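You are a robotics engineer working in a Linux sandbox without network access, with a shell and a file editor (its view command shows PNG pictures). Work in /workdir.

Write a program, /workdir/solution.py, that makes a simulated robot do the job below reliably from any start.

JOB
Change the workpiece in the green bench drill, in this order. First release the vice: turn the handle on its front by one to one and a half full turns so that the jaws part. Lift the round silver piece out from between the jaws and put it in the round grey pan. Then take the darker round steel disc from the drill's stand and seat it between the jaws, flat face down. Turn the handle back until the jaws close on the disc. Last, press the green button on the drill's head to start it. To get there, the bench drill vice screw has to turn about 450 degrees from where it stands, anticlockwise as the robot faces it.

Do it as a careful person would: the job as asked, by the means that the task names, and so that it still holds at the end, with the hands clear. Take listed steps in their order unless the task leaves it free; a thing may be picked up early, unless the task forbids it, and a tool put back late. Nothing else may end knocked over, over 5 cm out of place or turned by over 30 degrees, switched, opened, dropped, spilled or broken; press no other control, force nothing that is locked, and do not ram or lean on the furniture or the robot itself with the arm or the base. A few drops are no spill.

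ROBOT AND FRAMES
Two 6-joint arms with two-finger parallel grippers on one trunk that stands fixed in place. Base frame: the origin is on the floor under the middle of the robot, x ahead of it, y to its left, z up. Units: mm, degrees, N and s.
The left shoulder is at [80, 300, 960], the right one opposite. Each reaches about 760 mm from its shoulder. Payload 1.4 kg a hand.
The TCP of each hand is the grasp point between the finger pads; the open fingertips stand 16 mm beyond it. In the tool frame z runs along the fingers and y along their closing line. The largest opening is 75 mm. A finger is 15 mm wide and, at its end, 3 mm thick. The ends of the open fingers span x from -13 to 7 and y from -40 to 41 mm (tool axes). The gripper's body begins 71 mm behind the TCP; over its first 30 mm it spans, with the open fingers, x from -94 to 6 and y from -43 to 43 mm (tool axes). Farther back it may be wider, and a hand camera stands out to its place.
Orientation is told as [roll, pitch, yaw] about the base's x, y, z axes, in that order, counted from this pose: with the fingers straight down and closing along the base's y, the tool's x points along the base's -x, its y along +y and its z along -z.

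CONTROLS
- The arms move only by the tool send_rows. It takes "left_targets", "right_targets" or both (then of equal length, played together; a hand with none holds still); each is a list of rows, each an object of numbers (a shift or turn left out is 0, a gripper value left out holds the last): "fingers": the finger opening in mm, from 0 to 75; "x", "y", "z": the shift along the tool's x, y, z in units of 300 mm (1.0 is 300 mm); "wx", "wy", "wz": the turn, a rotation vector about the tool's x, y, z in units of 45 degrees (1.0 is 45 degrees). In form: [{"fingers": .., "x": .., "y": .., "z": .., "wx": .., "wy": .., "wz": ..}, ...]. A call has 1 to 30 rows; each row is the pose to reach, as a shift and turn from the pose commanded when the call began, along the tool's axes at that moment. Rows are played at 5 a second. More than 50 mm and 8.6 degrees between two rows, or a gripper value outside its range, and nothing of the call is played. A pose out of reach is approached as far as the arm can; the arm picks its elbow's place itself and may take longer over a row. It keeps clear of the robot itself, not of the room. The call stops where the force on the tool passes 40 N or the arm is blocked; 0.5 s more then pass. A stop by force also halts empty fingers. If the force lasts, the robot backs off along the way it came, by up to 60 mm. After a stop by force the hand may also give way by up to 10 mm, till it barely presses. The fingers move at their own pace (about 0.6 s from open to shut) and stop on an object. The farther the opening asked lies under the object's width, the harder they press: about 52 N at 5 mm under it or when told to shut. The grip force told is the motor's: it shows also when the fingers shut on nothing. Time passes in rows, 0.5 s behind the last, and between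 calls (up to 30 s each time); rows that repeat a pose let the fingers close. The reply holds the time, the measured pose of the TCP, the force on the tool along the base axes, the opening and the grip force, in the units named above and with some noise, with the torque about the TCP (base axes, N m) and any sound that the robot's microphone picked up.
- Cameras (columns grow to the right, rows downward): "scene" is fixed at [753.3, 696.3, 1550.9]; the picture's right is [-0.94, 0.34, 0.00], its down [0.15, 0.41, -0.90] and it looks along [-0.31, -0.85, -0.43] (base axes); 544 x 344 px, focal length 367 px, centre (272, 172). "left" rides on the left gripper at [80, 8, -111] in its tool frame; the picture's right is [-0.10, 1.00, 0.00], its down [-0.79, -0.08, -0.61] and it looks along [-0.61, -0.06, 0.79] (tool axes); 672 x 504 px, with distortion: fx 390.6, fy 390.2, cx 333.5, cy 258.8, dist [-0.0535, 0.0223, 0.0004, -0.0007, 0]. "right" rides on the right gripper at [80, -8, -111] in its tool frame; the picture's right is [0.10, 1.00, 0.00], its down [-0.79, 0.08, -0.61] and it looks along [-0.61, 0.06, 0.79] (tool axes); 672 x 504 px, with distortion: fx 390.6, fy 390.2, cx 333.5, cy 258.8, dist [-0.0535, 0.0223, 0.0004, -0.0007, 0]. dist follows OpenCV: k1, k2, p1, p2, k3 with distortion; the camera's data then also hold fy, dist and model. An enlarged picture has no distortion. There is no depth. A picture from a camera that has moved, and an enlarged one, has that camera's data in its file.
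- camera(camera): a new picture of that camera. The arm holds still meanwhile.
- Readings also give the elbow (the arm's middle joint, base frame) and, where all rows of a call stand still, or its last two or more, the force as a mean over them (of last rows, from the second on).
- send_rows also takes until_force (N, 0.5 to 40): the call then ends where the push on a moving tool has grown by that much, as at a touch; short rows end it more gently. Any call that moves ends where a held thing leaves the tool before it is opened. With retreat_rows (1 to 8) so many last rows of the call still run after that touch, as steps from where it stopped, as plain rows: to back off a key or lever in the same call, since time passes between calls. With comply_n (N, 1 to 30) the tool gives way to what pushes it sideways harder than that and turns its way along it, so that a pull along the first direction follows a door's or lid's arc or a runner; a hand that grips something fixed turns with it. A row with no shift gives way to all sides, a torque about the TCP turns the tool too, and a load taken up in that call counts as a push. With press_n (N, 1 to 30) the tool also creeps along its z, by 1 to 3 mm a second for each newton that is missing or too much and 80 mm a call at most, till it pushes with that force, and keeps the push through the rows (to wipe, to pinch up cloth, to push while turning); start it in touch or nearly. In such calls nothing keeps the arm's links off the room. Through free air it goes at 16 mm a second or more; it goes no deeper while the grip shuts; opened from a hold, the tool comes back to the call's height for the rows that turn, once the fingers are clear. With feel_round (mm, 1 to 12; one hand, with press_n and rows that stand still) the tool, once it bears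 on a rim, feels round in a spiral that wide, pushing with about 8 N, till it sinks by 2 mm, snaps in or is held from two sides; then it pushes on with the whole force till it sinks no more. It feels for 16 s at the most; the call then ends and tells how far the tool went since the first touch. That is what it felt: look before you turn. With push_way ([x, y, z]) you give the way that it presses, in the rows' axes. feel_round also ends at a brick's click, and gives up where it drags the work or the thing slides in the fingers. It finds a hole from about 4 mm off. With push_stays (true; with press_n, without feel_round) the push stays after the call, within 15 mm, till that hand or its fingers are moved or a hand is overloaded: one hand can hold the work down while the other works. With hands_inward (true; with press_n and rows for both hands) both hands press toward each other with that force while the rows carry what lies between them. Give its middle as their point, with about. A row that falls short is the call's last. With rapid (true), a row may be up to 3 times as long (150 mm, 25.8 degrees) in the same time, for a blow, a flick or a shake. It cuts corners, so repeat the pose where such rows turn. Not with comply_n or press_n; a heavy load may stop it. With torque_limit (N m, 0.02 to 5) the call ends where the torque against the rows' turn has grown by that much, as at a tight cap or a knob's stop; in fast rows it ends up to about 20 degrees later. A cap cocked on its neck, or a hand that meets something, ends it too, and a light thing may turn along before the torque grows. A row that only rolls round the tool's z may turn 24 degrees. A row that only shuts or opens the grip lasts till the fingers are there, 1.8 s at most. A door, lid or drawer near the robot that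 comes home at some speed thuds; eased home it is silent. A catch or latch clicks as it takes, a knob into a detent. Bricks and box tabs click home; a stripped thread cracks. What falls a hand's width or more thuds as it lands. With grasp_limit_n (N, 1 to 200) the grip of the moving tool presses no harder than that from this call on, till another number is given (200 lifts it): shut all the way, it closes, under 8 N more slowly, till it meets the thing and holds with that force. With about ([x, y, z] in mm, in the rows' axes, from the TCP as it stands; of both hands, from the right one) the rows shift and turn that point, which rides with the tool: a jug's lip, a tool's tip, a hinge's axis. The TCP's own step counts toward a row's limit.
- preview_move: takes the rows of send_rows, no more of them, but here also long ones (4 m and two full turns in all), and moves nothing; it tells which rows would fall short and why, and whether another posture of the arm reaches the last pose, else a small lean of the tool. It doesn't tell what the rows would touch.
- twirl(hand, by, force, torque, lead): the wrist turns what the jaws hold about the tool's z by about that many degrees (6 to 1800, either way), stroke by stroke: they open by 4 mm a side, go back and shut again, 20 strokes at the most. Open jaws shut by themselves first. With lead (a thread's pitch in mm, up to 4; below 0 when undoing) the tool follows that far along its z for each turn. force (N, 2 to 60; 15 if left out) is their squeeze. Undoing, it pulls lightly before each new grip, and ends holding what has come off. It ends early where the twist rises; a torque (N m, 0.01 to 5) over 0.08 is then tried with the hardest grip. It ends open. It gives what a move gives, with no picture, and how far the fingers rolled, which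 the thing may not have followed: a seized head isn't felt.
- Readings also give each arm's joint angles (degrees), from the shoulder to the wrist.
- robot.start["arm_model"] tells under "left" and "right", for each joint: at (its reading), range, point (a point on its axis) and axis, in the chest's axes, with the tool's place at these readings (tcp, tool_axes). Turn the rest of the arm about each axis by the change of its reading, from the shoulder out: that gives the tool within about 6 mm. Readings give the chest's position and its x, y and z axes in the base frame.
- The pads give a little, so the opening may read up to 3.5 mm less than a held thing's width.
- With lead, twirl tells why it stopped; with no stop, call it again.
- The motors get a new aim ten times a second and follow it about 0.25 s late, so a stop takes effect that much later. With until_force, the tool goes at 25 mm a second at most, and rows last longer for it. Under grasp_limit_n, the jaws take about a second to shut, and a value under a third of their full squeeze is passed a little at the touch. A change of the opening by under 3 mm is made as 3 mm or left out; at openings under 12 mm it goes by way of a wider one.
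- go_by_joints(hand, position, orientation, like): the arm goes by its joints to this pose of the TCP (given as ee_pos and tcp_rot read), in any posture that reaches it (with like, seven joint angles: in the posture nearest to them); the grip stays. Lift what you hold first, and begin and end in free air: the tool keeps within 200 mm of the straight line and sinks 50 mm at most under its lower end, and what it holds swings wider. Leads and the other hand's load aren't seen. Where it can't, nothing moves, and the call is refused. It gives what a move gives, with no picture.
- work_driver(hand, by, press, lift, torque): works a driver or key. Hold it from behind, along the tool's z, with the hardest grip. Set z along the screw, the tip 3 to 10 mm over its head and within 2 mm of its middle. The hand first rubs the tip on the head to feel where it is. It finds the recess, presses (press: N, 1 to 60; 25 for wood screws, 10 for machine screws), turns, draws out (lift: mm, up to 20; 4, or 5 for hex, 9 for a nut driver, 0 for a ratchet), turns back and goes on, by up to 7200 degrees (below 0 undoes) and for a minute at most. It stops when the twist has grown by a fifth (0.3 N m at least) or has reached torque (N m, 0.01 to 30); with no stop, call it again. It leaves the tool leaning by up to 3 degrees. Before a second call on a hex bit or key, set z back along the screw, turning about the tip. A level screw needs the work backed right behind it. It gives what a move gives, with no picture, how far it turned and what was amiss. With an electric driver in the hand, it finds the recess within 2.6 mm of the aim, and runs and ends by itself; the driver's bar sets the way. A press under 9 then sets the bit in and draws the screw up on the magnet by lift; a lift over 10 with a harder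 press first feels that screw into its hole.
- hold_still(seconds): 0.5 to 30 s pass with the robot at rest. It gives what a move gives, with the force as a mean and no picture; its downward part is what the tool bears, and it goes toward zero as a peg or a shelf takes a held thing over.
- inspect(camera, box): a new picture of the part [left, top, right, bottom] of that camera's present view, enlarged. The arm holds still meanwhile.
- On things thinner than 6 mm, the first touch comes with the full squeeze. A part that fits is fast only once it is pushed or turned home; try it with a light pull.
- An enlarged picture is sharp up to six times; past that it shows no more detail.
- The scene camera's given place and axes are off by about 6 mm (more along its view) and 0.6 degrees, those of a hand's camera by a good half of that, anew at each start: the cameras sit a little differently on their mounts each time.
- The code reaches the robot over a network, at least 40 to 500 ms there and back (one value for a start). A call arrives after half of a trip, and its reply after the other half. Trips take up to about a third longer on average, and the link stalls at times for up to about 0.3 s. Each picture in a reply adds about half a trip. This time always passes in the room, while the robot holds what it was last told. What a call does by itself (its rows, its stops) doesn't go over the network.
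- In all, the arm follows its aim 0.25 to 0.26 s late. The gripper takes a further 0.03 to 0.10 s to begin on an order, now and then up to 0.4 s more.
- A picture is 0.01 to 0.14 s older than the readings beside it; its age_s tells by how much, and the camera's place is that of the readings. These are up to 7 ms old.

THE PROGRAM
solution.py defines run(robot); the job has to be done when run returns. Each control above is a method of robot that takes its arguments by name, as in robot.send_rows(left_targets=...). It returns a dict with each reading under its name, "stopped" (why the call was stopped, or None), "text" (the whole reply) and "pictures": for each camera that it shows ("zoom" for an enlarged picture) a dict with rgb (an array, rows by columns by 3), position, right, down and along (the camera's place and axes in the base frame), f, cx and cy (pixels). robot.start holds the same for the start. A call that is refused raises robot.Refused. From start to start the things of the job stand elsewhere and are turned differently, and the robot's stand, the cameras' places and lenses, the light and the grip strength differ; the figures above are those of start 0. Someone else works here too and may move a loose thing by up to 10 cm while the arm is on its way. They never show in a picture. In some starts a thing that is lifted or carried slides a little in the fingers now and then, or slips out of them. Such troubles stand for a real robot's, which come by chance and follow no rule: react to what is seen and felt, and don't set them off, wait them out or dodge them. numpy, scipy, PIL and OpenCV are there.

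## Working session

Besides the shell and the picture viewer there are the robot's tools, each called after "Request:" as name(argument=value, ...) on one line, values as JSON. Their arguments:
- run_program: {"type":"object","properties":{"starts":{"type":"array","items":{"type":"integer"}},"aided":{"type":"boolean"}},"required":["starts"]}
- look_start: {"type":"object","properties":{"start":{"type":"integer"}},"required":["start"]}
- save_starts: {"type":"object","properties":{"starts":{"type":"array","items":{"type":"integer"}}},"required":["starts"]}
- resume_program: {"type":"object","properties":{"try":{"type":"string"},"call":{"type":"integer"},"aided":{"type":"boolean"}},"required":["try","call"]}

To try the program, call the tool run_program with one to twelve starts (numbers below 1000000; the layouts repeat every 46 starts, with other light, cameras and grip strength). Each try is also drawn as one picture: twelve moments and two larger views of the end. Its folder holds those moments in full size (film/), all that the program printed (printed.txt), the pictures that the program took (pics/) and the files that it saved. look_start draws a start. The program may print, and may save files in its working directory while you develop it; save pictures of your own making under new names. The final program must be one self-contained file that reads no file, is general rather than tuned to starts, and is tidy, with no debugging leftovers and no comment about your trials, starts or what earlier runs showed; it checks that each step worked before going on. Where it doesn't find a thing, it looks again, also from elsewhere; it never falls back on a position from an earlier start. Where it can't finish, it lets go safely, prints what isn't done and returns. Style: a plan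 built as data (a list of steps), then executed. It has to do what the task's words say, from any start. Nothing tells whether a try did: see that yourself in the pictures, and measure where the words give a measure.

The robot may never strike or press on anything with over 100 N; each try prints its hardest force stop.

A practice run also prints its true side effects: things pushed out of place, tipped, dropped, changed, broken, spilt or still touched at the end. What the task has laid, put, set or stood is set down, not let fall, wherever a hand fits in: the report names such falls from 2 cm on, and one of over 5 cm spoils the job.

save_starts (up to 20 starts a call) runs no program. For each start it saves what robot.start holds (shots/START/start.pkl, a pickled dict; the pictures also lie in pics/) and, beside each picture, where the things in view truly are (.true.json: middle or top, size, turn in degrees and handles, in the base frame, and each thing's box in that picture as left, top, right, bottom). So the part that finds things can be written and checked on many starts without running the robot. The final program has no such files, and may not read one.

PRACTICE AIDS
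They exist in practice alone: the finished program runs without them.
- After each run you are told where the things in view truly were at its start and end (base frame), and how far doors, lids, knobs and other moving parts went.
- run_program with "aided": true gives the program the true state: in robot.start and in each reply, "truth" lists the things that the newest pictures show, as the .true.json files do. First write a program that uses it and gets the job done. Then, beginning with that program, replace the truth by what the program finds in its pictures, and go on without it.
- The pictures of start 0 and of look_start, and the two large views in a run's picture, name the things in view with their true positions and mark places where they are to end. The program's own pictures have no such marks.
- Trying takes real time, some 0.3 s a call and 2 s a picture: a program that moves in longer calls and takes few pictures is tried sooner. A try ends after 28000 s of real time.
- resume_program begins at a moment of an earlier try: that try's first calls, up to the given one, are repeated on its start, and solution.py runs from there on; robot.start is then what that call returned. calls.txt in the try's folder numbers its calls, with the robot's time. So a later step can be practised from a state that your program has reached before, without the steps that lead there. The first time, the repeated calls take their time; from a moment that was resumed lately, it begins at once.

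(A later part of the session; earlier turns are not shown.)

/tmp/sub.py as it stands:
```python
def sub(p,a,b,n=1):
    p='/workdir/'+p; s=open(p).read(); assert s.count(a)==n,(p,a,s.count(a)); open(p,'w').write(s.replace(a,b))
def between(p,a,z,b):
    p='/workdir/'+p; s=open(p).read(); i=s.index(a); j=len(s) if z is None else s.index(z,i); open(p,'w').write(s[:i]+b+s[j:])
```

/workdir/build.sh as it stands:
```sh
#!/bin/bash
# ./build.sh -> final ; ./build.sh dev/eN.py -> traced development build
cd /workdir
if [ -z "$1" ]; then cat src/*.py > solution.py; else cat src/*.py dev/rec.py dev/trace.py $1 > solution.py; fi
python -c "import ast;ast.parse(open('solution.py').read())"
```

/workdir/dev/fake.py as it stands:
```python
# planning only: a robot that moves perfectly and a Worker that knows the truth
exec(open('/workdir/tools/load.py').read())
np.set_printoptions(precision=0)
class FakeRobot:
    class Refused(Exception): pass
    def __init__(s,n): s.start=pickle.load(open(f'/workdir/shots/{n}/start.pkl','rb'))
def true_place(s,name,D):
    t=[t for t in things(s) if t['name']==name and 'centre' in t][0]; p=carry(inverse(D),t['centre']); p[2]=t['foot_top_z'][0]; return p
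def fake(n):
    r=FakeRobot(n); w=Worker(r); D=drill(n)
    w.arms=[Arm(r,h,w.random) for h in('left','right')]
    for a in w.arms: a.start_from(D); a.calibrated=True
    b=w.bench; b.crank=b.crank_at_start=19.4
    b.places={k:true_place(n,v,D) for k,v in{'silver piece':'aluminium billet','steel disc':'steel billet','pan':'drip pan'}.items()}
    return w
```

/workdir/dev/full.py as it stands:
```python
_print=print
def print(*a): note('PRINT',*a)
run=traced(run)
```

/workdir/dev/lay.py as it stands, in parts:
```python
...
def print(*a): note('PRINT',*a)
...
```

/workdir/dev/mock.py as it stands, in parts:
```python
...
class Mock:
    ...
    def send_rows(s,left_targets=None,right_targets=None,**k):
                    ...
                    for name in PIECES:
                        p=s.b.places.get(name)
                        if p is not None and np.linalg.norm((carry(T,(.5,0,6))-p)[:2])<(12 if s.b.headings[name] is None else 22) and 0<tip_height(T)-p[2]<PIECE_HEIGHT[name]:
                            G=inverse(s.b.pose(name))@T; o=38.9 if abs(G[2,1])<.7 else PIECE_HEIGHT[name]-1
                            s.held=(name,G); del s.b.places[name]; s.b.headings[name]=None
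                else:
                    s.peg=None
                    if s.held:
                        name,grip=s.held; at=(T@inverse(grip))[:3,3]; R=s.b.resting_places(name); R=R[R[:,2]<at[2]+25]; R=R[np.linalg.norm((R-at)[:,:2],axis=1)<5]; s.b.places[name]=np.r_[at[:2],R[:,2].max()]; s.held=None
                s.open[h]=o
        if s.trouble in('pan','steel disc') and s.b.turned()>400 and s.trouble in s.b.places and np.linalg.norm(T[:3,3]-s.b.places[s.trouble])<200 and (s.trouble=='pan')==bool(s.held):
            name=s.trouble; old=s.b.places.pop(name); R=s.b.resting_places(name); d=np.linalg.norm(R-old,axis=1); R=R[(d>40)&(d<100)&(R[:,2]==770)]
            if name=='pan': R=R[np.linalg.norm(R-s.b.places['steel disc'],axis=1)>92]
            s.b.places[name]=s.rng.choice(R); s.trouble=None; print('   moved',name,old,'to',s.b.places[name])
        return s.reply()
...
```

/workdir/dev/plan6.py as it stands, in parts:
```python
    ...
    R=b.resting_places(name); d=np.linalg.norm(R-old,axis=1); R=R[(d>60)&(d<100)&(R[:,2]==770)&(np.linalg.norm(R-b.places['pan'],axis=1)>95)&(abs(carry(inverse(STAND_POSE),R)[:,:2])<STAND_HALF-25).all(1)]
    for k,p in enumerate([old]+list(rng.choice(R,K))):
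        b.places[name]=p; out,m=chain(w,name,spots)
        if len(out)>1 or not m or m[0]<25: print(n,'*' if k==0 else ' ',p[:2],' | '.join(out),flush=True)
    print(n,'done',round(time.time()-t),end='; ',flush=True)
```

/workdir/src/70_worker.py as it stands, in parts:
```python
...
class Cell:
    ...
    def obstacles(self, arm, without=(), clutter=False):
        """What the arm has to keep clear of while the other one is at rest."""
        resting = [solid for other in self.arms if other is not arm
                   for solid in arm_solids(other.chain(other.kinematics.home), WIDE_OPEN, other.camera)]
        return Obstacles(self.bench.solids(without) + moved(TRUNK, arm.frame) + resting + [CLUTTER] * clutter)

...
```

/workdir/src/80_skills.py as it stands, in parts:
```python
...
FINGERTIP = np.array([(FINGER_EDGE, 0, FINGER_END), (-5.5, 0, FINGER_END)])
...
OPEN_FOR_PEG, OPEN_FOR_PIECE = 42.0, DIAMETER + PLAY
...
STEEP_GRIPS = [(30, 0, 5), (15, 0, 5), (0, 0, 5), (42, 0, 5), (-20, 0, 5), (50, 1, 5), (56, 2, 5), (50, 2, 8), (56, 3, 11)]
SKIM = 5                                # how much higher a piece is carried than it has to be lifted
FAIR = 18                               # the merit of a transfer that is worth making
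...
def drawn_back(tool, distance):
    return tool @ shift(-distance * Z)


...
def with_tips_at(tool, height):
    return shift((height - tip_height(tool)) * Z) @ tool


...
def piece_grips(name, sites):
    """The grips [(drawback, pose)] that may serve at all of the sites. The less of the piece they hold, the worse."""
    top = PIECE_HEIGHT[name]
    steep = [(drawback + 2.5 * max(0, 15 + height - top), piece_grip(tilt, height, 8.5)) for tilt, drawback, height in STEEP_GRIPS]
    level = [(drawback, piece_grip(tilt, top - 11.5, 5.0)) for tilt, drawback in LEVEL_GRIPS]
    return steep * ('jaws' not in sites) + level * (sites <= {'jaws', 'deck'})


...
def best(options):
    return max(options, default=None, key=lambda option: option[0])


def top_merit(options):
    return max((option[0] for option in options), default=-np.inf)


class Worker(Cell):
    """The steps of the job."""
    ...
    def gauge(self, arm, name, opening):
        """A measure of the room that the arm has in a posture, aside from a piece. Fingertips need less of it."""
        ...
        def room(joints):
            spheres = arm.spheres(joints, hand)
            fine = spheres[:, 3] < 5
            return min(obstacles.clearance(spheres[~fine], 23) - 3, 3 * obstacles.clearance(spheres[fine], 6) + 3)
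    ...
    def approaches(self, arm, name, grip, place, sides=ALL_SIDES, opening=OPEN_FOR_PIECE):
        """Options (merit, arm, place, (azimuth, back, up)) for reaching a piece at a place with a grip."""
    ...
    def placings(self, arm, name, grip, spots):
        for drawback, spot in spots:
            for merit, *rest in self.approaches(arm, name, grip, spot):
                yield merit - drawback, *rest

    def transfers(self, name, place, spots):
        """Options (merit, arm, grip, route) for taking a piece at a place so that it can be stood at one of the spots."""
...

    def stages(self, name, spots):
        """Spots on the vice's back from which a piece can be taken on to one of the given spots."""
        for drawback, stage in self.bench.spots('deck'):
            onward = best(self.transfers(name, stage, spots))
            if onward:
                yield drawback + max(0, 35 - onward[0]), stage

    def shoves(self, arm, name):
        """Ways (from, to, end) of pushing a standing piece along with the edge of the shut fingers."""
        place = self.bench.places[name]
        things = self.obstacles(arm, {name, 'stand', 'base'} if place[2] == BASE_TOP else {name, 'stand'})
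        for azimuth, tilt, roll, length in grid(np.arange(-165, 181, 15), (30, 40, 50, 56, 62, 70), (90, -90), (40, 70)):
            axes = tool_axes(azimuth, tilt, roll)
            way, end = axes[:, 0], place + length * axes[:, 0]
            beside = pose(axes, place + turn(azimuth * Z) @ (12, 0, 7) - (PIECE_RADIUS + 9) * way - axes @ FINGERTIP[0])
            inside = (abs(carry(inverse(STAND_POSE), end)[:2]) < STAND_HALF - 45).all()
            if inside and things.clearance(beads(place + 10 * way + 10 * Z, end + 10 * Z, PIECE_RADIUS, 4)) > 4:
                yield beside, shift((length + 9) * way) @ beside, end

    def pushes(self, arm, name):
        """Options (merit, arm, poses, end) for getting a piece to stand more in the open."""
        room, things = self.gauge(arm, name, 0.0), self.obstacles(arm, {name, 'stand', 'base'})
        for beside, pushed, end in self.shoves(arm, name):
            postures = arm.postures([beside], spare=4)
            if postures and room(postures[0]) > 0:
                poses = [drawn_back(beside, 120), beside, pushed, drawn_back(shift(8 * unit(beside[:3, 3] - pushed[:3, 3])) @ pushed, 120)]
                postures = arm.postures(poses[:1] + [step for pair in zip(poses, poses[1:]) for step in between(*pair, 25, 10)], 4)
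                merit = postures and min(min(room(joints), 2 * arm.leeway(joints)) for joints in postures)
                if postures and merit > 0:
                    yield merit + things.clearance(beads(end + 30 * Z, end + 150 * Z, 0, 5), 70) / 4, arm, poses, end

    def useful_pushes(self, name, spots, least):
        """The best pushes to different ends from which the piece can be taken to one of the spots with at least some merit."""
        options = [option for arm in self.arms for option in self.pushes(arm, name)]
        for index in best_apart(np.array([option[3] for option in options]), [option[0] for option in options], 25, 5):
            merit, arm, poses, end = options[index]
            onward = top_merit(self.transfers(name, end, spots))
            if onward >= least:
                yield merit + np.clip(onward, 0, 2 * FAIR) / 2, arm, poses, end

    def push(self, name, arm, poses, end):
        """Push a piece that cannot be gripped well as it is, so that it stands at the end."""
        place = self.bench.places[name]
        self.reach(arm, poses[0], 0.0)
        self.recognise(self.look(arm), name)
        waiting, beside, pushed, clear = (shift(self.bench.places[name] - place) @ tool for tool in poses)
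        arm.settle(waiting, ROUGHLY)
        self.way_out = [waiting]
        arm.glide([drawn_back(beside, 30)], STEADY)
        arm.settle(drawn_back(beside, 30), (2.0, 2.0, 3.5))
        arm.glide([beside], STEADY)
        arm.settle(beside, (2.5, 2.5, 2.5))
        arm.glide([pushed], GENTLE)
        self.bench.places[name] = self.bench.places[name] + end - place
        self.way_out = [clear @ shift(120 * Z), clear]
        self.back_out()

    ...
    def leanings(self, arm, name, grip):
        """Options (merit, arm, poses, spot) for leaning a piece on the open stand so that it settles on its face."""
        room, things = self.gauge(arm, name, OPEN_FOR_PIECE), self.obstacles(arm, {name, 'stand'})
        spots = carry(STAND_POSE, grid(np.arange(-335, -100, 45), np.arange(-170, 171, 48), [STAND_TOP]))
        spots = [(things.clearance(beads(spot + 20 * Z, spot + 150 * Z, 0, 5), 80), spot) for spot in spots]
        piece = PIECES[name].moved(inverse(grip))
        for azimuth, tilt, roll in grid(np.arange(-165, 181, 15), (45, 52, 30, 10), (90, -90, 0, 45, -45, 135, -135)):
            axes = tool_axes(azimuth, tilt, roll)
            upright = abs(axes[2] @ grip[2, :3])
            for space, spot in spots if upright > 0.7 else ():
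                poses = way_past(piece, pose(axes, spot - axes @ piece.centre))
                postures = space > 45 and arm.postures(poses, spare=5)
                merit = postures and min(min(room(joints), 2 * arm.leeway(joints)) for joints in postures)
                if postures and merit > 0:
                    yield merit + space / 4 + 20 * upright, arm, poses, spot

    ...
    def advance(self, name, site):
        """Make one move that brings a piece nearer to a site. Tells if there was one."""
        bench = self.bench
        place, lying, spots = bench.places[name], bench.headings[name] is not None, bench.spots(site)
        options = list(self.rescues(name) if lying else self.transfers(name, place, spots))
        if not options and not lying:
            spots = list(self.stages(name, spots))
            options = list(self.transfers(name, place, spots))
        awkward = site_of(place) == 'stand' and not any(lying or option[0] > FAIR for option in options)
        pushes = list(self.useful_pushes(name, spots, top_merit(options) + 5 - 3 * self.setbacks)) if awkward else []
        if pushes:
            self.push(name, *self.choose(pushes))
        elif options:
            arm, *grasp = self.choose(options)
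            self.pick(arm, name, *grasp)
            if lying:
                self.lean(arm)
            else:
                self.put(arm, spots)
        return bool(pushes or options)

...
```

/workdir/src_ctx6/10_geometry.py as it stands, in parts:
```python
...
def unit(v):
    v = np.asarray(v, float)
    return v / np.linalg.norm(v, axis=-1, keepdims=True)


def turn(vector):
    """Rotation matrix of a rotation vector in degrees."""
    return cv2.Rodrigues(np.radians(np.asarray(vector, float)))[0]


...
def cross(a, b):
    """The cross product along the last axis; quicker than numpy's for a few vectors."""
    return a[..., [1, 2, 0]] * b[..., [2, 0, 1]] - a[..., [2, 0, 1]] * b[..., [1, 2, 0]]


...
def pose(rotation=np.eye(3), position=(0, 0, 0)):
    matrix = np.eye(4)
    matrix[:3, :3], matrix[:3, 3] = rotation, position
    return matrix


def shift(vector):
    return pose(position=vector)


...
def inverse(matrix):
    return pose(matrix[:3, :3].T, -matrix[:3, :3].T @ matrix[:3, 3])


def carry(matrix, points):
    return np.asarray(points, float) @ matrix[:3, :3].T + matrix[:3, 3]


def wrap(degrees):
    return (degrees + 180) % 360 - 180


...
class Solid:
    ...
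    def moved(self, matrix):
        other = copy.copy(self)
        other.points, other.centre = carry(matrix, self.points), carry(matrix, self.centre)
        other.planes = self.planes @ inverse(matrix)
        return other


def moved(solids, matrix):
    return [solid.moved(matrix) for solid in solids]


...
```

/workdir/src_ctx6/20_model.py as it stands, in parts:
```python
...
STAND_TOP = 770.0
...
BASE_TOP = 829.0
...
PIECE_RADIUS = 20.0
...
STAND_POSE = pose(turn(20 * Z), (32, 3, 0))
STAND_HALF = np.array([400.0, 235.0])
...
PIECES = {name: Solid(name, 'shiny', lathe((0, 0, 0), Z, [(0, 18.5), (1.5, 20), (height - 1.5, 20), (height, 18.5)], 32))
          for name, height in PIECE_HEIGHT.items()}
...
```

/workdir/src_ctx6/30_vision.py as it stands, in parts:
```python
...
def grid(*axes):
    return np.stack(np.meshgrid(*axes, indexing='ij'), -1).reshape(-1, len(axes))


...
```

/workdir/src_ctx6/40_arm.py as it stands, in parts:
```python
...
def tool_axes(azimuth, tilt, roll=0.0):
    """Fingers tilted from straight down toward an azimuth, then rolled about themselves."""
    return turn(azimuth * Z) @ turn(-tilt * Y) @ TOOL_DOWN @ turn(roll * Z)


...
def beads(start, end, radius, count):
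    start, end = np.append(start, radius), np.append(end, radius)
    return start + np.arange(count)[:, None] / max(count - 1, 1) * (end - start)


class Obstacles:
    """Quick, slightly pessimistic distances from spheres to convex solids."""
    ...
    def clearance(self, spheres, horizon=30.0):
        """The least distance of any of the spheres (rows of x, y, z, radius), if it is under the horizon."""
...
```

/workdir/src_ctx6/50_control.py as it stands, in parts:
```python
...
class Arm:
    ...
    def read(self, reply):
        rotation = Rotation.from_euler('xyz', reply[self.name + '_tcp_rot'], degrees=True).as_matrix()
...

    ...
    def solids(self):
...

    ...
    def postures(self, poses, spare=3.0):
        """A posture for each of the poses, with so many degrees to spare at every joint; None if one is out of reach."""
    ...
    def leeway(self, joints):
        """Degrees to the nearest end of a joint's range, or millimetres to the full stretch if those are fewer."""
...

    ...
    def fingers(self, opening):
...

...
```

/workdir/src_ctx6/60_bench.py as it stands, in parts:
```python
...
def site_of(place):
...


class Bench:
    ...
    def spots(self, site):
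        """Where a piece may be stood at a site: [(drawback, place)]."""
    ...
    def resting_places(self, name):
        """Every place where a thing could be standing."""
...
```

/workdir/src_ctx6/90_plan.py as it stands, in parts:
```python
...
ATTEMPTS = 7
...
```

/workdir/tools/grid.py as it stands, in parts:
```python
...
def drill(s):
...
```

```bash
cd /workdir && cat > dev/plan8.py <<'E'
# share of moved disc places that can be dealt with
exec(open('/workdir/dev/plan1.py').read().split('for n in')[0])
def chain(w,name,spots):
    b=w.bench; out=[]
    for k in range(5):
        m=top_merit(w.transfers(name,b.places[name],spots))
        if m<=FAIR:
            s=best(w.useful_pushes(name,spots,m+5))
            if s: b.places[name]=s[3]; out.append(f'shove {s[1].name[0]}{s[0]:.0f}>{s[3][:2]}'); continue
        out.append(f'{m:.0f}'); break
    return out,m
K=int(sys.argv[1]); bad=tot=0
for n in [int(a) for a in sys.argv[2:]]:
    w=fake(n); b=w.bench; t=time.time(); b.crank+=450; rng=np.random.default_rng(n); name='steel disc'
    b.places['silver piece']=np.r_[b.places['pan'][:2],774]; spots=list(w.stages(name,b.spots('jaws'))); old=b.places[name]
    R=b.resting_places(name); d=np.linalg.norm(R-old,axis=1); R=R[(d>45)&(d<100)&(R[:,2]==770)&(np.linalg.norm(R-b.places['pan'],axis=1)>105)&(abs(carry(inverse(STAND_POSE),R)[:,:2])<STAND_HALF-25).all(1)&((R[:,0]<-145)|(abs(R[:,1])>157))]
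    for k,p in enumerate(rng.choice(R,K)):
        b.places[name]=p; out,m=chain(w,name,spots); tot+=1; bad+=m<-50
        if m<10: print(n,p[:2],' | '.join(out),flush=True)
print('bad',bad,'of',tot)
E
export OMP_NUM_THREADS=1; (timeout 570 python dev/plan8.py 4 $(seq 0 2 45) > /tmp/p1.txt 2>&1 & timeout 570 python dev/plan8.py 4 $(seq 1 2 45) > /tmp/p2.txt 2>&1; wait; cat /tmp/p1.txt /tmp/p2.txt)
```

```text
8 [-169.   53.] shove l15>[-135.   73.] | shove r-1>[-145.   35.] | -inf
20 [-185.   -8.] -inf
28 [-158.   -2.] -inf
28 [-154.   59.] 7
28 [-255.    9.] -inf
30 [-158.   -2.] -inf
40 [-239.  -23.] -inf
42 [-170.   19.] shove l-0>[-198.   -9.] | -inf
bad 7 of 92
5 [-164.    4.] -inf
5 [-168.   15.] -inf
7 [-149.  150.] shove l32>[-160.  111.] | shove l15>[-170.   73.] | shove l13>[-190.   38.] | shove l10>[-210.    3.] | -inf
7 [-189.   84.] shove l23>[-199.   46.] | shove l12>[-219.   11.] | -inf
7 [-172.   73.] shove l16>[-192.   39.] | shove l11>[-212.    4.] | -inf
7 [-154.  127.] shove l20>[-164.   88.] | shove l18>[-144.  123.] | shove l18>[-154.   84.] | shove l19>[-119.  145.] | -inf
9 [-224.   16.] shove l14>[-259.   -4.] | shove l11>[-198.   31.] | shove l12>[-137.   66.] | shove r-1>[-148.   28.] | -inf
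11 [-165.   29.] shove r3>[-185.   -5.] | shove r-0>[-174.  -44.] | -inf
11 [-194.  -32.] -inf
13 [-211.   63.] 2
17 [-168.   15.] shove r2>[-188.  -19.] | -inf
23 [-187.   21.] shove l9>[-216.   -7.] | shove l3>[-176.   -7.] | -inf
33 [-154.   33.] shove r3>[-189.  -27.] | -inf
39 [-239.   92.] shove l15>[-219.   57.] | shove l5>[-199.   22.] | -inf
41 [-226.   45.] shove l20>[-254.   17.] | -inf
bad 14 of 92
```

```bash
cd /workdir && python - <<'E'
exec(open('tools/sub.py').read())
F='src/80_skills.py'
sub(F,'''    def shoves(self, arm, name):
        """Ways (from, to, end) of pushing a standing piece along with the edge of the shut fingers."""
        place = self.bench.places[name]
''','''    def shoves(self, arm, name, place):
        """Ways (from, to, end) of pushing a standing piece along with the edge of the shut fingers."""
''')
sub(F,'''    def pushes(self, arm, name):
        """Options (merit, arm, poses, end) for getting a piece to stand more in the open."""''','''    def pushes(self, arm, name, place):
        """Options (merit, arm, poses, end) for getting a piece from a place to stand more in the open."""''')
sub(F,'self.shoves(arm, name):','self.shoves(arm, name, place):')
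between(F,'    def useful_pushes','    def push(self','''    def useful_pushes(self, name, spots, least):
        """The first of as few pushes as bring a piece to where it can be taken to one of the spots with more than some merit."""
        visited, frontier, found = [self.bench.places[name]], [(self.bench.places[name], None)], []
        while frontier and not found and len(visited) < 30:
            starts, frontier = frontier, []
            for place, earlier in starts:
                options = [option for arm in self.arms for option in self.pushes(arm, name, place)]
                for merit, arm, poses, end in sorted(options, key=lambda option: -option[0]):
                    if np.linalg.norm(visited - end, axis=1).min() > 20:
                        first, onward = earlier or (merit, arm, poses, end), top_merit(self.transfers(name, end, spots))
                        visited.append(end)
                        frontier.append((end, first))
                        if onward > least:
                            found.append((min(merit, first[0]) + min(onward, 2 * FAIR), *first[1:]))
        return found

''')
sub(F,'list(self.useful_pushes(name, spots, top_merit(options) + 5 - 3 * self.setbacks))','self.useful_pushes(name, spots, top_merit(options) + 5 - 3 * self.setbacks)')
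sub('dev/plan8.py',"&((R[:,0]<-145)|(abs(R[:,1])>157))]","&((R[:,0]<-145)|(abs(R[:,1])>157))]; t=time.time()")
sub('dev/plan8.py',"if m<10: print(n,p[:2],' | '.join(out),flush=True)","if m<10 or len(out)>2: print(n,p[:2],' | '.join(out),round(time.time()-t),'s',flush=True)\n        t=time.time()")
E
export OMP_NUM_THREADS=1; (timeout 570 python dev/plan8.py 4 8 20 28 30 40 42 39 41 > /tmp/p1.txt 2>&1 & timeout 570 python dev/plan8.py 4 5 7 9 11 13 17 23 33 > /tmp/p2.txt 2>&1; wait; cat /tmp/p1.txt /tmp/p2.txt)
```

```text
8 [-169.   53.] -inf 4 s
20 [-185.   -8.] -inf 1 s
28 [-158.   -2.] -inf 1 s
28 [-154.   59.] 7 6 s
28 [-255.    9.] -inf 1 s
30 [-158.   -2.] -inf 1 s
40 [-239.  -23.] -inf 1 s
42 [-170.   19.] -inf 1 s
39 [-239.   92.] -inf 3 s
41 [-226.   45.] shove l55>[-287.   10.] | shove l55>[-325.   -0.] | 46 16 s
bad 8 of 32
5 [-191.   20.] shove l44>[-219.   -9.] | shove l46>[-280.  -44.] | 46 25 s
5 [-164.    4.] -inf 1 s
5 [-168.   15.] -inf 1 s
7 [-149.  150.] -inf 8 s
7 [-189.   84.] -inf 11 s
7 [-172.   73.] -inf 4 s
7 [-154.  127.] -inf 7 s
9 [-224.   16.] -inf 12 s
11 [-165.   29.] -inf 4 s
11 [-194.  -32.] -inf 1 s
13 [-211.   63.] shove l54>[-240.   35.] | shove l12>[-220.   70.] | shove l56>[-269.   20.] | shove l56>[-330.  -15.] | 48 36 s
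17 [-168.   15.] -inf 1 s
23 [-187.   21.] shove l11>[-167.   56.] | shove l45>[-196.   27.] | shove l45>[-161.   88.] | 38 20 s
33 [-154.   33.] -inf 4 s
bad 11 of 32
```

```bash
cd /workdir && python - <<'E'
exec(open('tools/sub.py').read())
F='src/80_skills.py'
between(F,'    def stages(','    def shoves(','''    def open_spots(self, name):
        """Spots on the stand with room for a piece, around them and above: [(drawback, place)]."""
        things = Obstacles(self.bench.solids({name, 'stand'}))
        for spot in carry(STAND_POSE, grid(np.arange(-335, -100, 45), np.arange(-170, 171, 48), [STAND_TOP])):
            space = things.clearance(beads(spot + 20 * Z, spot + 150 * Z, 0, 5), 80)
            if space > 45:
                yield (80 - space) / 4, spot

    def stages(self, name, candidates, spots, least=-np.inf):
        """The best of the candidate spots from which a piece can be taken on to one of the given spots."""
        rated = [(drawback, stage, top_merit(self.transfers(name, stage, spots))) for drawback, stage in candidates]
        stages = [(drawback + max(0, 35 - onward), stage) for drawback, stage, onward in rated if onward > least]
        return sorted(stages, key=lambda stage: stage[0])[:3]

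''')
sub(F,'''        room, things = self.gauge(arm, name, OPEN_FOR_PIECE), self.obstacles(arm, {name, 'stand'})
        spots = carry(STAND_POSE, grid(np.arange(-335, -100, 45), np.arange(-170, 171, 48), [STAND_TOP]))
        spots = [(things.clearance(beads(spot + 20 * Z, spot + 150 * Z, 0, 5), 80), spot) for spot in spots]
        piece = PIECES[name].moved(inverse(grip))
''','''        room, spots = self.gauge(arm, name, OPEN_FOR_PIECE), list(self.open_spots(name))
        piece = PIECES[name].moved(inverse(grip))
''')
sub(F,"for space, spot in spots if upright","for drawback, spot in spots if upright")
sub(F,"postures = space > 45 and arm.postures(poses, spare=5)","postures = arm.postures(poses, spare=5)")
sub(F,"yield merit + space / 4 + 20 * upright","yield merit - drawback + 20 * upright")
between(F,"            spots = list(self.stages(name, spots))","        if pushes:","""            spots = self.stages(name, bench.spots('deck'), spots)
            options = list(self.transfers(name, place, spots))
        pushes = []
        if site_of(place) == 'stand' and not lying and top_merit(options) < FAIR:
            others = [(drawback + np.linalg.norm(spot - place) / 30, spot) for drawback, spot in self.open_spots(name)]
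            spots = spots + self.stages(name, others, spots, FAIR + 5)
            options = list(self.transfers(name, place, spots))
            if top_merit(options) < FAIR:
                pushes = self.useful_pushes(name, spots, top_merit(options) + 5 - 3 * self.setbacks)
""")
P='dev/plan8.py'
between(P,'def chain','K=int','''class Stop(Exception): pass
def chain(w,name,spots):
    b=w.bench; out=[]
    def push(name,arm,poses,end): out.append(f'push {arm.name[0]}>{end[:2]}'); b.places[name]=end
    def pick(arm,name,grip,route): w.grip=grip; w.m=best(w.approaches(arm,name,grip,b.places[name]))[0]
    def put(arm,spots): o=best(w.placings(arm,name,w.grip,spots)); b.places[name]=o[2]; out.append(f'move {arm.name[0]}{w.m:.0f}/{o[0]:.0f}>{o[2][:2]}')
    w.push,w.pick,w.put=push,pick,put
    for k in range(6):
        if not w.advance(name,'jaws'): return out+['STUCK'],-99
        if site_of(b.places[name])=='deck': return out,w.m
    return out+['LOOP'],-99
''')
sub(P,"spots=list(w.stages(name,b.spots('jaws')))","spots=None")
sub(P,"enumerate(rng.choice(R,K))","enumerate([old]+list(rng.choice(R,K)))")
sub(P,"len(out)>2","len(out)>1")
E
export OMP_NUM_THREADS=1; (timeout 570 python dev/plan8.py 4 8 28 40 39 41 > /tmp/p1.txt 2>&1 & timeout 570 python dev/plan8.py 4 7 9 13 23 5 > /tmp/p2.txt 2>&1; wait; cat /tmp/p1.txt /tmp/p2.txt)
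```

```text
8 [-214.   46.] push l>[-164.   95.] | move l35/34>[-146.    0.] 55 s
8 [-169.   53.] STUCK 40 s
28 [-219.   66.] push l>[-199.  101.] | move l42/39>[-146.    0.] 54 s
28 [-158.   -2.] STUCK 41 s
28 [-255.    9.] STUCK 40 s
40 [-239.  -23.] STUCK 22 s
39 [-239.   92.] STUCK 53 s
41 [-226.   45.] push l>[-287.   10.] | push l>[-325.   -0.] | move l40/42>[-121.    0.] 100 s
7 [-205.  143.] move l42/32>[-340.   44.] | move r42/42>[-121.    0.] 38 s
7 [-149.  150.] move l35/30>[-340.   44.] | move r42/42>[-121.    0.] 38 s
7 [-189.   84.] move l19/32>[-340.   44.] | move r42/42>[-121.    0.] 35 s
7 [-172.   73.] move l16/32>[-340.   44.] | move r42/42>[-121.    0.] 37 s
7 [-154.  127.] move l35/30>[-340.   44.] | move r42/42>[-121.    0.] 37 s
9 [-224.   16.] STUCK 45 s
9 [-240.   15.] push l>[-308.   -4.] | move r39/42>[-121.    0.] 48 s
13 [-211.   63.] push l>[-240.   35.] | push l>[-220.   70.] | move l17/33>[-340.   44.] | move l42/42>[-121.    0.] 145 s
23 [-245.   -8.] push l>[-305.  -43.] | move r42/42>[-121.    0.] 47 s
```

```bash
cd /workdir && python - <<'E'
exec(open('tools/sub.py').read())
F='src/80_skills.py'
between(F,'    def stages(','    def shoves(','''    def stages(self, name, candidates, spots, least=-np.inf):
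        """Up to three of the candidate spots, from which a piece can be taken on to one of the given spots."""
        rated = ((drawback, stage, top_merit(self.transfers(name, stage, spots)))
                 for drawback, stage in sorted(candidates, key=lambda candidate: candidate[0]))
        return list(itertools.islice(((drawback + max(0, 35 - onward), stage) for drawback, stage, onward in rated if onward > least), 3))

''')
E
cat > dev/plan9.py <<'E'
exec(open('/workdir/dev/plan1.py').read().split('for n in')[0])
for n,p in [(28,(-255,9)),(40,(-239,-23)),(39,(-239,92)),(9,(-224,16)),(8,(-169,53)),(8,(-212,-5)),(20,(-185,-8)),(5,(-168,15)),(33,(-154,33))][int(sys.argv[1])::2]:
    w=fake(n); b=w.bench; b.crank+=450; name='steel disc'; b.places['silver piece']=np.r_[b.places['pan'][:2],774]; place=b.places[name]=np.array([*p,770.]); t=time.time()
    print('==',n,p,'pan',b.places['pan'][:2])
    for arm in w.arms:
        things=w.obstacles(arm,{name,'stand'}); room=w.gauge(arm,name,0.); out=[]
        for az,tilt,roll,bear in grid(np.arange(-165,181,15),(30,40,50,56,62,70),(0,45,-45,70,-70,90,-90,115,-115),(-90,-45,0,45,90)):
            axes=tool_axes(az,tilt,roll); way=turn((az+bear)*Z)@X; end=place+40*way
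            if things.clearance(beads(place+10*way+10*Z,end+10*Z,20,4))<=4: continue
            beside=with_tips_at(pose(axes,place-33*way-axes@FINGERTIP.mean(0)),777)
            q=arm.postures([beside],4)
            if not q or room(q[0])<=0: continue
            pushed=shift(49*way)@beside; poses=[drawn_back(beside,120),beside,pushed,drawn_back(shift(-8*way)@pushed,120)]
            q=arm.postures(poses[:1]+[s for pair in zip(poses,poses[1:]) for s in between(*pair,25,10)],4)
            m=q and min(min(room(j),2*arm.leeway(j)) for j in q)
            if q and m>0: out.append((round(m),int(wrap(az+bear)),int(az),int(tilt),int(roll),int(bear)))
        bestby={}
        for o in sorted(out): bestby[o[1]]=o
        print(arm.name,len(out),[o for k,o in sorted(bestby.items())][::2],round(time.time()-t))
E
export OMP_NUM_THREADS=1; (timeout 570 python dev/plan9.py 0 > /tmp/p1.txt 2>&1 & timeout 570 python dev/plan9.py 1 > /tmp/p2.txt 2>&1; wait; cat /tmp/p1.txt /tmp/p2.txt)
```

```text
== 28 (-255, 9) pan [-294.  -92.]
left 87 [(14, -45, 0, 50, -90, -45), (11, -15, -15, 56, -90, 0), (11, 15, -30, 56, -90, 45), (12, 45, -45, 50, -90, 90)] 3
right 27 [(14, -45, 0, 50, -90, -45), (5, -15, 30, 30, -115, -45), (8, 15, 15, 50, -90, 0), (6, 45, 0, 56, -90, 45)] 6
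Traceback (most recent call last):
  File "/workdir/dev/plan9.py", line 3, in <module>
    w=fake(n); b=w.bench; b.crank+=450; name='steel disc'; b.places['silver piece']=np.r_[b.places['pan'][:2],774]; place=b.places[name]=np.array([*p,770.]); t=time.time()
  File "<string>", line 14, in fake
  File "<string>", line 8, in true_place
TypeError: 'Obstacles' object is not callable
== 40 (-239, -23) pan [-252. -135.]
left 73 [(1, -150, -60, 62, -90, -90), (9, -15, -15, 56, 45, 0), (11, 15, -30, 56, 90, 45), (11, 45, 0, 56, -90, 45), (11, 75, -15, 56, -90, 90)] 3
right 48 [(15, -30, 15, 50, -90, -45), (11, 0, 0, 56, -90, 0), (11, 30, 30, 56, -90, 0), (15, 60, 15, 50, -90, 45), (1, 150, 60, 30, -90, 90)] 6
Traceback (most recent call last):
  File "/workdir/dev/plan9.py", line 3, in <module>
    w=fake(n); b=w.bench; b.crank+=450; name='steel disc'; b.places['silver piece']=np.r_[b.places['pan'][:2],774]; place=b.places[name]=np.array([*p,770.]); t=time.time()
  File "<string>", line 14, in fake
  File "<string>", line 8, in true_place
TypeError: 'Obstacles' object is not callable
```

```bash
cd /workdir && python - <<'E'
exec(open('tools/sub.py').read())
F='src/80_skills.py'
between(F,'    def shoves(','    def useful_pushes(','''    def shoves(self, arm, name, place):
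        """Ways (drawback, from, to, end) of pushing a standing piece along with the edge or the tip of the shut fingers."""
        things = self.obstacles(arm, {name, 'stand', 'base'} if place[2] == BASE_TOP else {name, 'stand'})
        for azimuth, roll, (bearing, length) in itertools.product(range(-165, 181, 15), (90, -90), SHOVES):
            ahead, edge = turn(azimuth * Z) @ X, bearing == 90
            way = turn(bearing * np.cross(ahead, tool_axes(azimuth, 0, roll)[:, 0])) @ ahead
            start, end = place + 12 * edge * ahead + 7 * Z - (PIECE_RADIUS + 9) * way, place + length * way
            inside = (abs(carry(inverse(STAND_POSE), end)[:2]) < STAND_HALF - 45).all()
            if inside and things.clearance(beads(place + 10 * way + 10 * Z, end + 10 * Z, PIECE_RADIUS, 4)) > 4:
                for axes in (tool_axes(azimuth, tilt, roll) for tilt in (30, 40, 50, 56, 62, 70)):
                    beside = pose(axes, start - axes @ (FINGERTIP.mean(0) + 6 * np.sign(bearing) * X))
                    yield 0 if edge else 10, beside, shift((length + 9) * way) @ beside, end

    def pushes(self, arm, name, place):
        """Options (merit, arm, poses, end) for getting a piece from a place to stand more in the open."""
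        room, things = self.gauge(arm, name, 0.0), self.obstacles(arm, {name, 'stand', 'base'})
        for drawback, beside, pushed, end in self.shoves(arm, name, place):
            postures = arm.postures([beside], spare=4)
            if postures and room(postures[0]) > 0:
                poses = [drawn_back(beside, 120), beside, pushed, drawn_back(shift(8 * unit(beside[:3, 3] - pushed[:3, 3])) @ pushed, 120)]
                postures = arm.postures(poses[:1] + [step for pair in zip(poses, poses[1:]) for step in between(*pair, 25, 10)], 4)
                merit = postures and min(min(room(joints), 2 * arm.leeway(joints)) for joints in postures)
                if postures and merit > 0:
                    yield merit - drawback + things.clearance(beads(end + 30 * Z, end + 150 * Z, 0, 5), 70) / 4, arm, poses, end

''')
sub(F,"SKIM = 5 ","""# Pushes with the shut fingers: the angle from where they point toward their straight edge, and the length.
SHOVES = [(90, 40), (90, 70), (45, 40), (0, 40), (-30, 40)]
SKIM = 5 """)
sub(F,"len(visited) < 30","len(visited) < 40")
E
cat > dev/plan9.py <<'E'
exec(open('/workdir/dev/plan8.py').read().split('K=int')[0])
for n,p in [(28,(-255,9)),(40,(-239,-23)),(39,(-239,92)),(9,(-224,16)),(8,(-169,53)),(8,(-212,-5)),(20,(-185,-8)),(5,(-168,15)),(33,(-154,33)),(13,(-211,63))][int(sys.argv[1])::2]:
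    w=fake(n); b=w.bench; b.crank+=450; name='steel disc'; b.places['silver piece']=np.r_[b.places['pan'][:2],774]; place=b.places[name]=np.array([*p,770.]); t=time.time()
    print('==',n,p,'pan',b.places['pan'][:2],chain(w,name,None)[0],round(time.time()-t),flush=True)
E
export OMP_NUM_THREADS=1; (timeout 570 python dev/plan9.py 0 > /tmp/p1.txt 2>&1 & timeout 570 python dev/plan9.py 1 > /tmp/p2.txt 2>&1; wait; cat /tmp/p1.txt /tmp/p2.txt)
```

```text
== 28 (-255, 9) pan [-294.  -92.] ['STUCK'] 31
== 39 (-239, 92) pan [-186.  -73.] ['STUCK'] 26
== 8 (-169, 53) pan [-221.  -93.] ['STUCK'] 21
== 20 (-185, -8) pan [-257. -103.] ['STUCK'] 11
== 33 (-154, 33) pan [-224. -130.] ['STUCK'] 28
== 40 (-239, -23) pan [-252. -135.] ['push r>[-211.    5.]', 'push l>[-176.   66.]', 'push l>[-141.  127.]', 'move l33/30>[-340.   44.]', 'move r42/42>[-121.    0.]'] 82
== 9 (-224, 16) pan [-266. -106.] ['push l>[-196.   44.]', 'push l>[-167.   73.]', 'move l27/42>[-121.    0.]'] 65
== 8 (-212, -5) pan [-221.  -93.] ['STUCK'] 9
== 5 (-168, 15) pan [-181. -109.] ['STUCK'] 19
== 13 (-211, 63) pan [-268.  -93.] ['push l>[-172.   73.]', 'move l22/42>[-121.    0.]'] 28
```

```bash
cd /workdir && cat > dev/plan10.py <<'E'
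exec(open('/workdir/dev/plan8.py').read().split('K=int')[0])
for n,p in [(28,(-255,9)),(39,(-239,92))][int(sys.argv[1])::2]:
    w=fake(n); b=w.bench; b.crank+=450; name='steel disc'; b.places['silver piece']=np.r_[b.places['pan'][:2],774]; place=b.places[name]=np.array([*p,770.]); t=time.time()
    print('base',carry(drill(n),place))
    spots=w.stages(name,b.spots('deck'),b.spots('jaws')); print(spots)
    others=[(d+np.linalg.norm(s-place)/30,s) for d,s in w.open_spots(name)]; print(len(others),[(s[:2],round(max(-99,top_merit(w.transfers(name,s,spots))))) for d,s in others])
    for arm in w.arms:
        print(arm.name,'takes',[(i,round(max(-99,top_merit(w.approaches(arm,name,g,place))))) for i,(d,g) in enumerate(piece_grips(name,{'stand'}))])
    P=w.pushes
    def pushes(arm,name,place):
        o=list(P(arm,name,place)); print(' from',place[:2],arm.name,len(o),sorted({tuple((x[3][:2]/10).round().astype(int).tolist()) for x in o})); return o
    w.pushes=pushes; w.useful_pushes(name,spots+w.stages(name,others,spots,23),-np.inf)
E
export OMP_NUM_THREADS=1; (timeout 570 python dev/plan10.py 0 > /tmp/p1.txt 2>&1 & timeout 570 python dev/plan10.py 1 > /tmp/p2.txt 2>&1; wait; cat /tmp/p1.txt /tmp/p2.txt | sed 's/array//g; s/np.float64//g' | cut -c1-420)
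```

```text
base [493. -33. 770.]
[(0, ([-121.,    0.,  928.])), (3, ([-146.,    0.,  928.])), (3, ([-100.,    0.,  928.]))]
14 [(([-225., -271.]), 50), (([-241., -226.]), 50), (([-340.,   44.]), 50), (([-182., -256.]), 50), (([-199., -211.]), 50), (([-140., -241.]), 50), (([-156., -195.]), 50), (([-173., -150.]), 50), (([ -98., -225.]), 50), (([-114., -180.]), 50), (([-213.,   91.]), 42), (([ -56., -210.]), 50), (([-170.,  106.]), 44), (([ -13., -194.]), 50)]
left takes [(0, -99), (1, -99), (2, -99), (3, -99), (4, -99), (5, -99), (6, -99), (7, -99), (8, -99)]
right takes [(0, -99), (1, -99), (2, -99), (3, -99), (4, -99), (5, -99), (6, -99), (7, -99), (8, -99)]
 from [-255.    9.] left 28 [(-23, -2), (-22, -1), (-22, 0), (-22, 1), (-22, 2), (-22, 3)]
 from [-255.    9.] right 14 [(-23, -2), (-22, -1), (-22, 1), (-22, 2), (-22, 3)]
 from [-227.  -19.] left 7 [(-21, -5), (-20, -5), (-19, -4), (-19, -3), (-19, -2)]
 from [-227.  -19.] right 2 [(-21, -5), (-19, -3)]
 from [-216.   19.] left 44 [(-25, 0), (-24, -2), (-24, -1), (-23, -2), (-22, -2), (-21, -2), (-20, -2), (-19, -1), (-18, 0), (-18, 1), (-18, 2), (-18, 3), (-18, 4)]
 from [-216.   19.] right 12 [(-22, -2), (-19, -1), (-18, 0), (-18, 2), (-18, 3), (-18, 4)]
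 from [-216.   -1.] left 11 [(-21, -4), (-20, -4), (-19, -3), (-18, -2), (-18, -1), (-18, 0), (-18, 1)]
 from [-216.   -1.] right 5 [(-19, -3), (-18, -1), (-18, 0), (-18, 1)]
 from [-207.  -54.] left 0 []
 from [-207.  -54.] right 1 [(-23, -2)]
 from [-192.  -39.] left 0 []
 from [-192.  -39.] right 0 []
 from [-187.  -19.] left 0 []
 from [-187.  -19.] right 0 []
 from [-245.   -9.] left 11 [(-21, -3), (-21, -2), (-20, -1)]
 from [-245.   -9.] right 4 [(-21, -2), (-20, -1)]
 from [-178.    9.] left 6 [(-21, -2), (-20, -3), (-18, -3), (-17, -3), (-14, -1), (-14, 1)]
 from [-178.    9.] right 0 []
 from [-182.   39.] left 41 [(-23, -1), (-22, -2), (-21, 1), (-20, -3), (-20, 0), (-19, 0), (-18, 0), (-17, 0), (-16, 0), (-15, 1), (-15, 2), (-14, 3), (-14, 4), (-14, 5)]
 from [-182.   39.] right 0 []
 from [-143.  -11.] left 0 []
 from [-143.  -11.] right 0 []
 from [-138.    9.] left 0 []
 from [-138.    9.] right 0 []
 from [-167.  -30.] left 0 []
 from [-167.  -30.] right 0 []
 from [-143.   29.] left 0 []
 from [-143.   29.] right 0 []
 from [-143.   50.] left 4 [(-18, -1), (-16, 2), (-14, 1)]
 from [-143.   50.] right 0 []
base [654.  38. 770.]
[(0, ([-121.,    0.,  928.])), (3, ([-146.,    0.,  928.])), (3, ([-100.,    0.,  928.]))]
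16 [(([-225., -271.]), 50), (([-241., -226.]), 50), (([-257., -181.]), 50), (([-307.,  -46.]), 50), (([-323.,   -1.]), 42), (([-340.,   44.]), 42), (([-182., -256.]), 50), (([-199., -211.]), 50), (([-140., -241.]), 50), (([-156., -195.]), 50), (([ -98., -225.]), 50), (([-114., -180.]), 50), (([-213.,   91.]), -99), (([ -56., -210.]), 50), (([-170.,  106.]), -99), (([ -13., -194.]), 50)]
left takes [(0, -99), (1, -99), (2, -99), (3, -99), (4, -99), (5, -99), (6, -99), (7, -99), (8, -99)]
right takes [(0, -99), (1, -99), (2, -99), (3, -99), (4, -99), (5, -99), (6, -99), (7, -99), (8, -99)]
 from [-239.   92.] left 33 [(-23, 5), (-22, 2), (-22, 6), (-21, 6), (-20, 3), (-20, 7), (-20, 8), (-20, 9), (-20, 10), (-20, 11)]
 from [-239.   92.] right 0 []
 from [-204.  112.] left 8 [(-18, 8), (-17, 9), (-17, 10), (-17, 12)]
 from [-204.  112.] right 0 []
 from [-204.   72.] left 8 [(-19, 3), (-19, 11), (-18, 10), (-17, 5), (-17, 8)]
 from [-204.   72.] right 0 []
 from [-219.   57.] left 24 [(-21, 2), (-21, 10), (-20, 2), (-20, 9), (-19, 3), (-19, 9), (-18, 4), (-18, 5), (-18, 6), (-18, 7), (-18, 8)]
 from [-219.   57.] right 2 [(-18, 4), (-18, 7)]
 from [-221.   24.] left 16 [(-20, 6), (-19, 4), (-19, 5), (-18, 2), (-18, 3)]
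 from [-221.   24.] right 5 [(-20, 6), (-19, 5)]
 from [-199.   92.] left 8 [(-19, 5), (-17, 12), (-16, 7), (-16, 10)]
 from [-199.   92.] right 0 []
 from [-184.   77.] left 4 [(-16, 11), (-15, 9)]
 from [-184.   77.] right 0 []
 from [-166.  102.] left 0 []
 from [-166.  102.] right 0 []
 from [-166.  122.] left 0 []
 from [-166.  122.] right 0 []
 from [-194.   33.] left 3 [(-17, 6), (-16, 5), (-15, 3)]
 from [-194.   33.] right 1 [(-17, 6)]
 from [-170.   52.] left 0 []
 from [-170.   52.] right 0 []
 from [-164.   72.] left 0 []
 from [-164.   72.] right 0 []
 from [-146.   88.] left 0 []
 from [-146.   88.] right 0 []
 from [-154.   33.] left 0 []
 from [-154.   33.] right 0 []
```

```bash
cd /workdir && export OMP_NUM_THREADS=1 && (timeout 570 python dev/mock.py 7 5 8 33 39 19 41 2>&1 | grep -v '^[-+]*$' > /tmp/m1.txt & timeout 570 python dev/mock.py 28 9 11 20 23 42 31 2>&1 | grep -v '^[-+]*$' > /tmp/m2.txt; wait; cat /tmp/m1.txt /tmp/m2.txt); ./build.sh dev/full.py
```

```text
7 {'silver': 'pan', 'steel ': 'stand'} most 461 gap 48.1 started False calls 131 looks 37 worst (3.2, 81) cpu 93 ['+', '+', '-+', '+', 'setback: the steel disc is out of reach', 'setback: the steel disc is out of reach', 'setback: the steel disc is out of reach', 'setback: the steel disc is out of reach', 'setback: the steel disc is out of reach', 'setback: the steel disc is out of reach', 'setback: the steel disc is out of reach', 'not done: seat the steel disc between the jaws; close the jaws on the disc; start the drill; draw the hands back']
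5 {'silver': 'pan', 'steel ': 'jaws'} most 431 gap 40.1 started True calls 202 looks 48 worst (13.1, 114) cpu 82 ['+', '+', '+', '+']
8 {'silver': 'pan', 'steel ': 'jaws'} most 448 gap 40.0 started True calls 214 looks 46 worst (12.1, 93) cpu 54 ['+', '--', '+', '+']
33 {'silver': 'pan', 'steel ': 'jaws'} most 456 gap 40.0 started True calls 197 looks 46 worst (3.4, 87) cpu 47 ['+', '+', '+', '+']
39 {'silver': 'pan', 'steel ': 'jaws'} most 452 gap 40.0 started True calls 206 looks 43 worst (4.0, 88) cpu 19 ['+', '+', '+', '+']
19 {'silver': 'pan', 'steel ': 'jaws'} most 460 gap 40.1 started True calls 196 looks 43 worst (-5.1, 84) cpu 16 ['+', '+', '+', '+']
41 {'silver': 'pan', 'steel ': 'jaws'} most 455 gap 40.0 started True calls 178 looks 43 worst (5.2, 89) cpu 26 ['+', '+', '+', '+']
28 {'silver': 'pan', 'steel ': 'stand'} most 462 gap 48.1 started False calls 129 looks 35 worst (5.5, 88) cpu 128 ['+', '+', '+', 'setback: the steel disc is out of reach', 'setback: the steel disc is out of reach', 'setback: the steel disc is out of reach', 'setback: the steel disc is out of reach', 'setback: the steel disc is out of reach', 'setback: the steel disc is out of reach', 'setback: the steel disc is out of reach', 'not done: seat the steel disc between the jaws; close the jaws on the disc; start the drill; draw the hands back']
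9 {'silver': 'pan', 'steel ': 'jaws'} most 455 gap 40.0 started True calls 196 looks 43 worst (10.9, 88) cpu 25 ['+', '+', '+', '+']
11 {'silver': 'pan', 'steel ': 'jaws'} most 448 gap 40.0 started True calls 209 looks 45 worst (11.1, 94) cpu 57 ['+', '+', '+', '+']
20 {'silver': 'pan', 'steel ': 'jaws'} most 451 gap 40.0 started True calls 210 looks 43 worst (12.0, 101) cpu 25 ['+', '+', '--+', '+']
23 {'silver': 'pan', 'steel ': 'jaws'} most 461 gap 40.0 started True calls 197 looks 43 worst (6.6, 89) cpu 24 ['+', '+', '--+', '+']
42 {'silver': 'pan', 'steel ': 'jaws'} most 453 gap 40.2 started True calls 199 looks 47 worst (13.4, 82) cpu 27 ['+', '+', '+', '+']
31 {'silver': 'pan', 'steel ': 'jaws'} most 459 gap 40.2 started True calls 199 looks 47 worst (7.2, 85) cpu 25 ['+', '+', '+', '+']
```

```bash
cd /workdir && cat > dev/mock2.py <<'E'
import sys
src=open('/workdir/dev/mock.py').read()
a,b=src.split("if __name__")
exec(a)
_adv=Worker.advance
def adv(w,name,site):
    p=w.bench.places[name].copy(); r=_adv(w,name,site); sys.stdout.write(f'advance {name} {p} -> {w.bench.places.get(name)} {r} true {m.b.places.get(name)}\n'); return r
Worker.advance=adv; ATTEMPTS=2
exec("if __name__"+b)
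E
export OMP_NUM_THREADS=1; (python dev/mock2.py 7 > /tmp/m1.txt 2>&1 & python dev/mock2.py 28 > /tmp/m2.txt 2>&1; wait; cat /tmp/m1.txt /tmp/m2.txt | cut -c1-200)
```

```text
advance silver piece [ -2.  -0. 910.] -> [-121.    0.  928.] True true [-124.   -2.  928.]
advance silver piece [-124.   -2.  928.] -> [-262.  -83.  774.] True true [-265.  -86.  774.]
advance steel disc [-205.  143.  770.] -> [-340.   44.  770.] True true [-347.   47.  770.]
advance steel disc [-347.   47.  770.] -> [-121.    0.  928.] True true [-127.   -5.  770.]
advance steel disc [-127.   -5.  770.] -> [-127.   -5.  770.] False true [-127.   -5.  770.]
advance steel disc [-127.   -5.  770.] -> [-127.   -5.  770.] False true [-127.   -5.  770.]
7 {'silver': 'pan', 'steel ': 'stand'} most 461 gap 48.1 started False calls 121 looks 32 worst (3.2, 81) cpu 50 ['+', '+', '-+', '+', 'setback: the steel disc is out of reach', 'setback: the steel di
advance silver piece [ -2.  -0. 910.] -> [-121.    0.  928.] True true [-124.   -3.  928.]
advance silver piece [-124.   -3.  928.] -> [-294.  -92.  774.] True true [-296.  -94.  774.]
advance steel disc [-219.   66.  770.] -> [-199.  101.  770.] True true [-188.   90.  770.]
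advance steel disc [-188.   90.  770.] -> [-146.    0.  928.] True true [-153.    2.  770.]
advance steel disc [-153.    2.  770.] -> [-153.    2.  770.] False true [-153.    2.  770.]
advance steel disc [-153.    2.  770.] -> [-153.    2.  770.] False true [-153.    2.  770.]
28 {'silver': 'pan', 'steel ': 'stand'} most 462 gap 48.1 started False calls 118 looks 30 worst (5.5, 88) cpu 66 ['+', '+', '+', 'setback: the steel disc is out of reach', 'setback: the steel disc is
```

```bash
cd /workdir && sed -i 's/at\[2\]+25/at[2]+45/' dev/mock.py; export OMP_NUM_THREADS=1; (python dev/mock2.py 7 > /tmp/m1.txt 2>&1 & python dev/mock2.py 28 > /tmp/m2.txt 2>&1; wait; cat /tmp/m1.txt /tmp/m2.txt | cut -c1-200); ./build.sh dev/full.py
```

```text
advance silver piece [ -2.  -0. 910.] -> [-121.    0.  928.] True true [-124.   -2.  928.]
advance silver piece [-124.   -2.  928.] -> [-262.  -83.  774.] True true [-265.  -86.  774.]
advance steel disc [-205.  143.  770.] -> [-340.   44.  770.] True true [-347.   47.  770.]
advance steel disc [-347.   47.  770.] -> [-121.    0.  928.] True true [-127.   -5.  928.]
advance steel disc [-127.   -5.  928.] -> [ -4.   0. 910.] True true [-10.  -4. 910.]
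7 {'silver': 'pan', 'steel ': 'jaws'} most 461 gap 40.1 started True calls 210 looks 48 worst (3.2, 81) cpu 36 ['+', '+', '-+', '+', '+']
advance silver piece [ -2.  -0. 910.] -> [-121.    0.  928.] True true [-124.   -3.  928.]
advance silver piece [-124.   -3.  928.] -> [-294.  -92.  774.] True true [-296.  -94.  774.]
advance steel disc [-219.   66.  770.] -> [-199.  101.  770.] True true [-188.   90.  770.]
advance steel disc [-188.   90.  770.] -> [-146.    0.  928.] True true [-153.    2.  928.]
advance steel disc [-153.    2.  928.] -> [ -4.   0. 910.] True true [-11.  -4. 910.]
28 {'silver': 'pan', 'steel ': 'jaws'} most 462 gap 40.0 started True calls 211 looks 46 worst (5.5, 88) cpu 44 ['+', '+', '+', '+']
```

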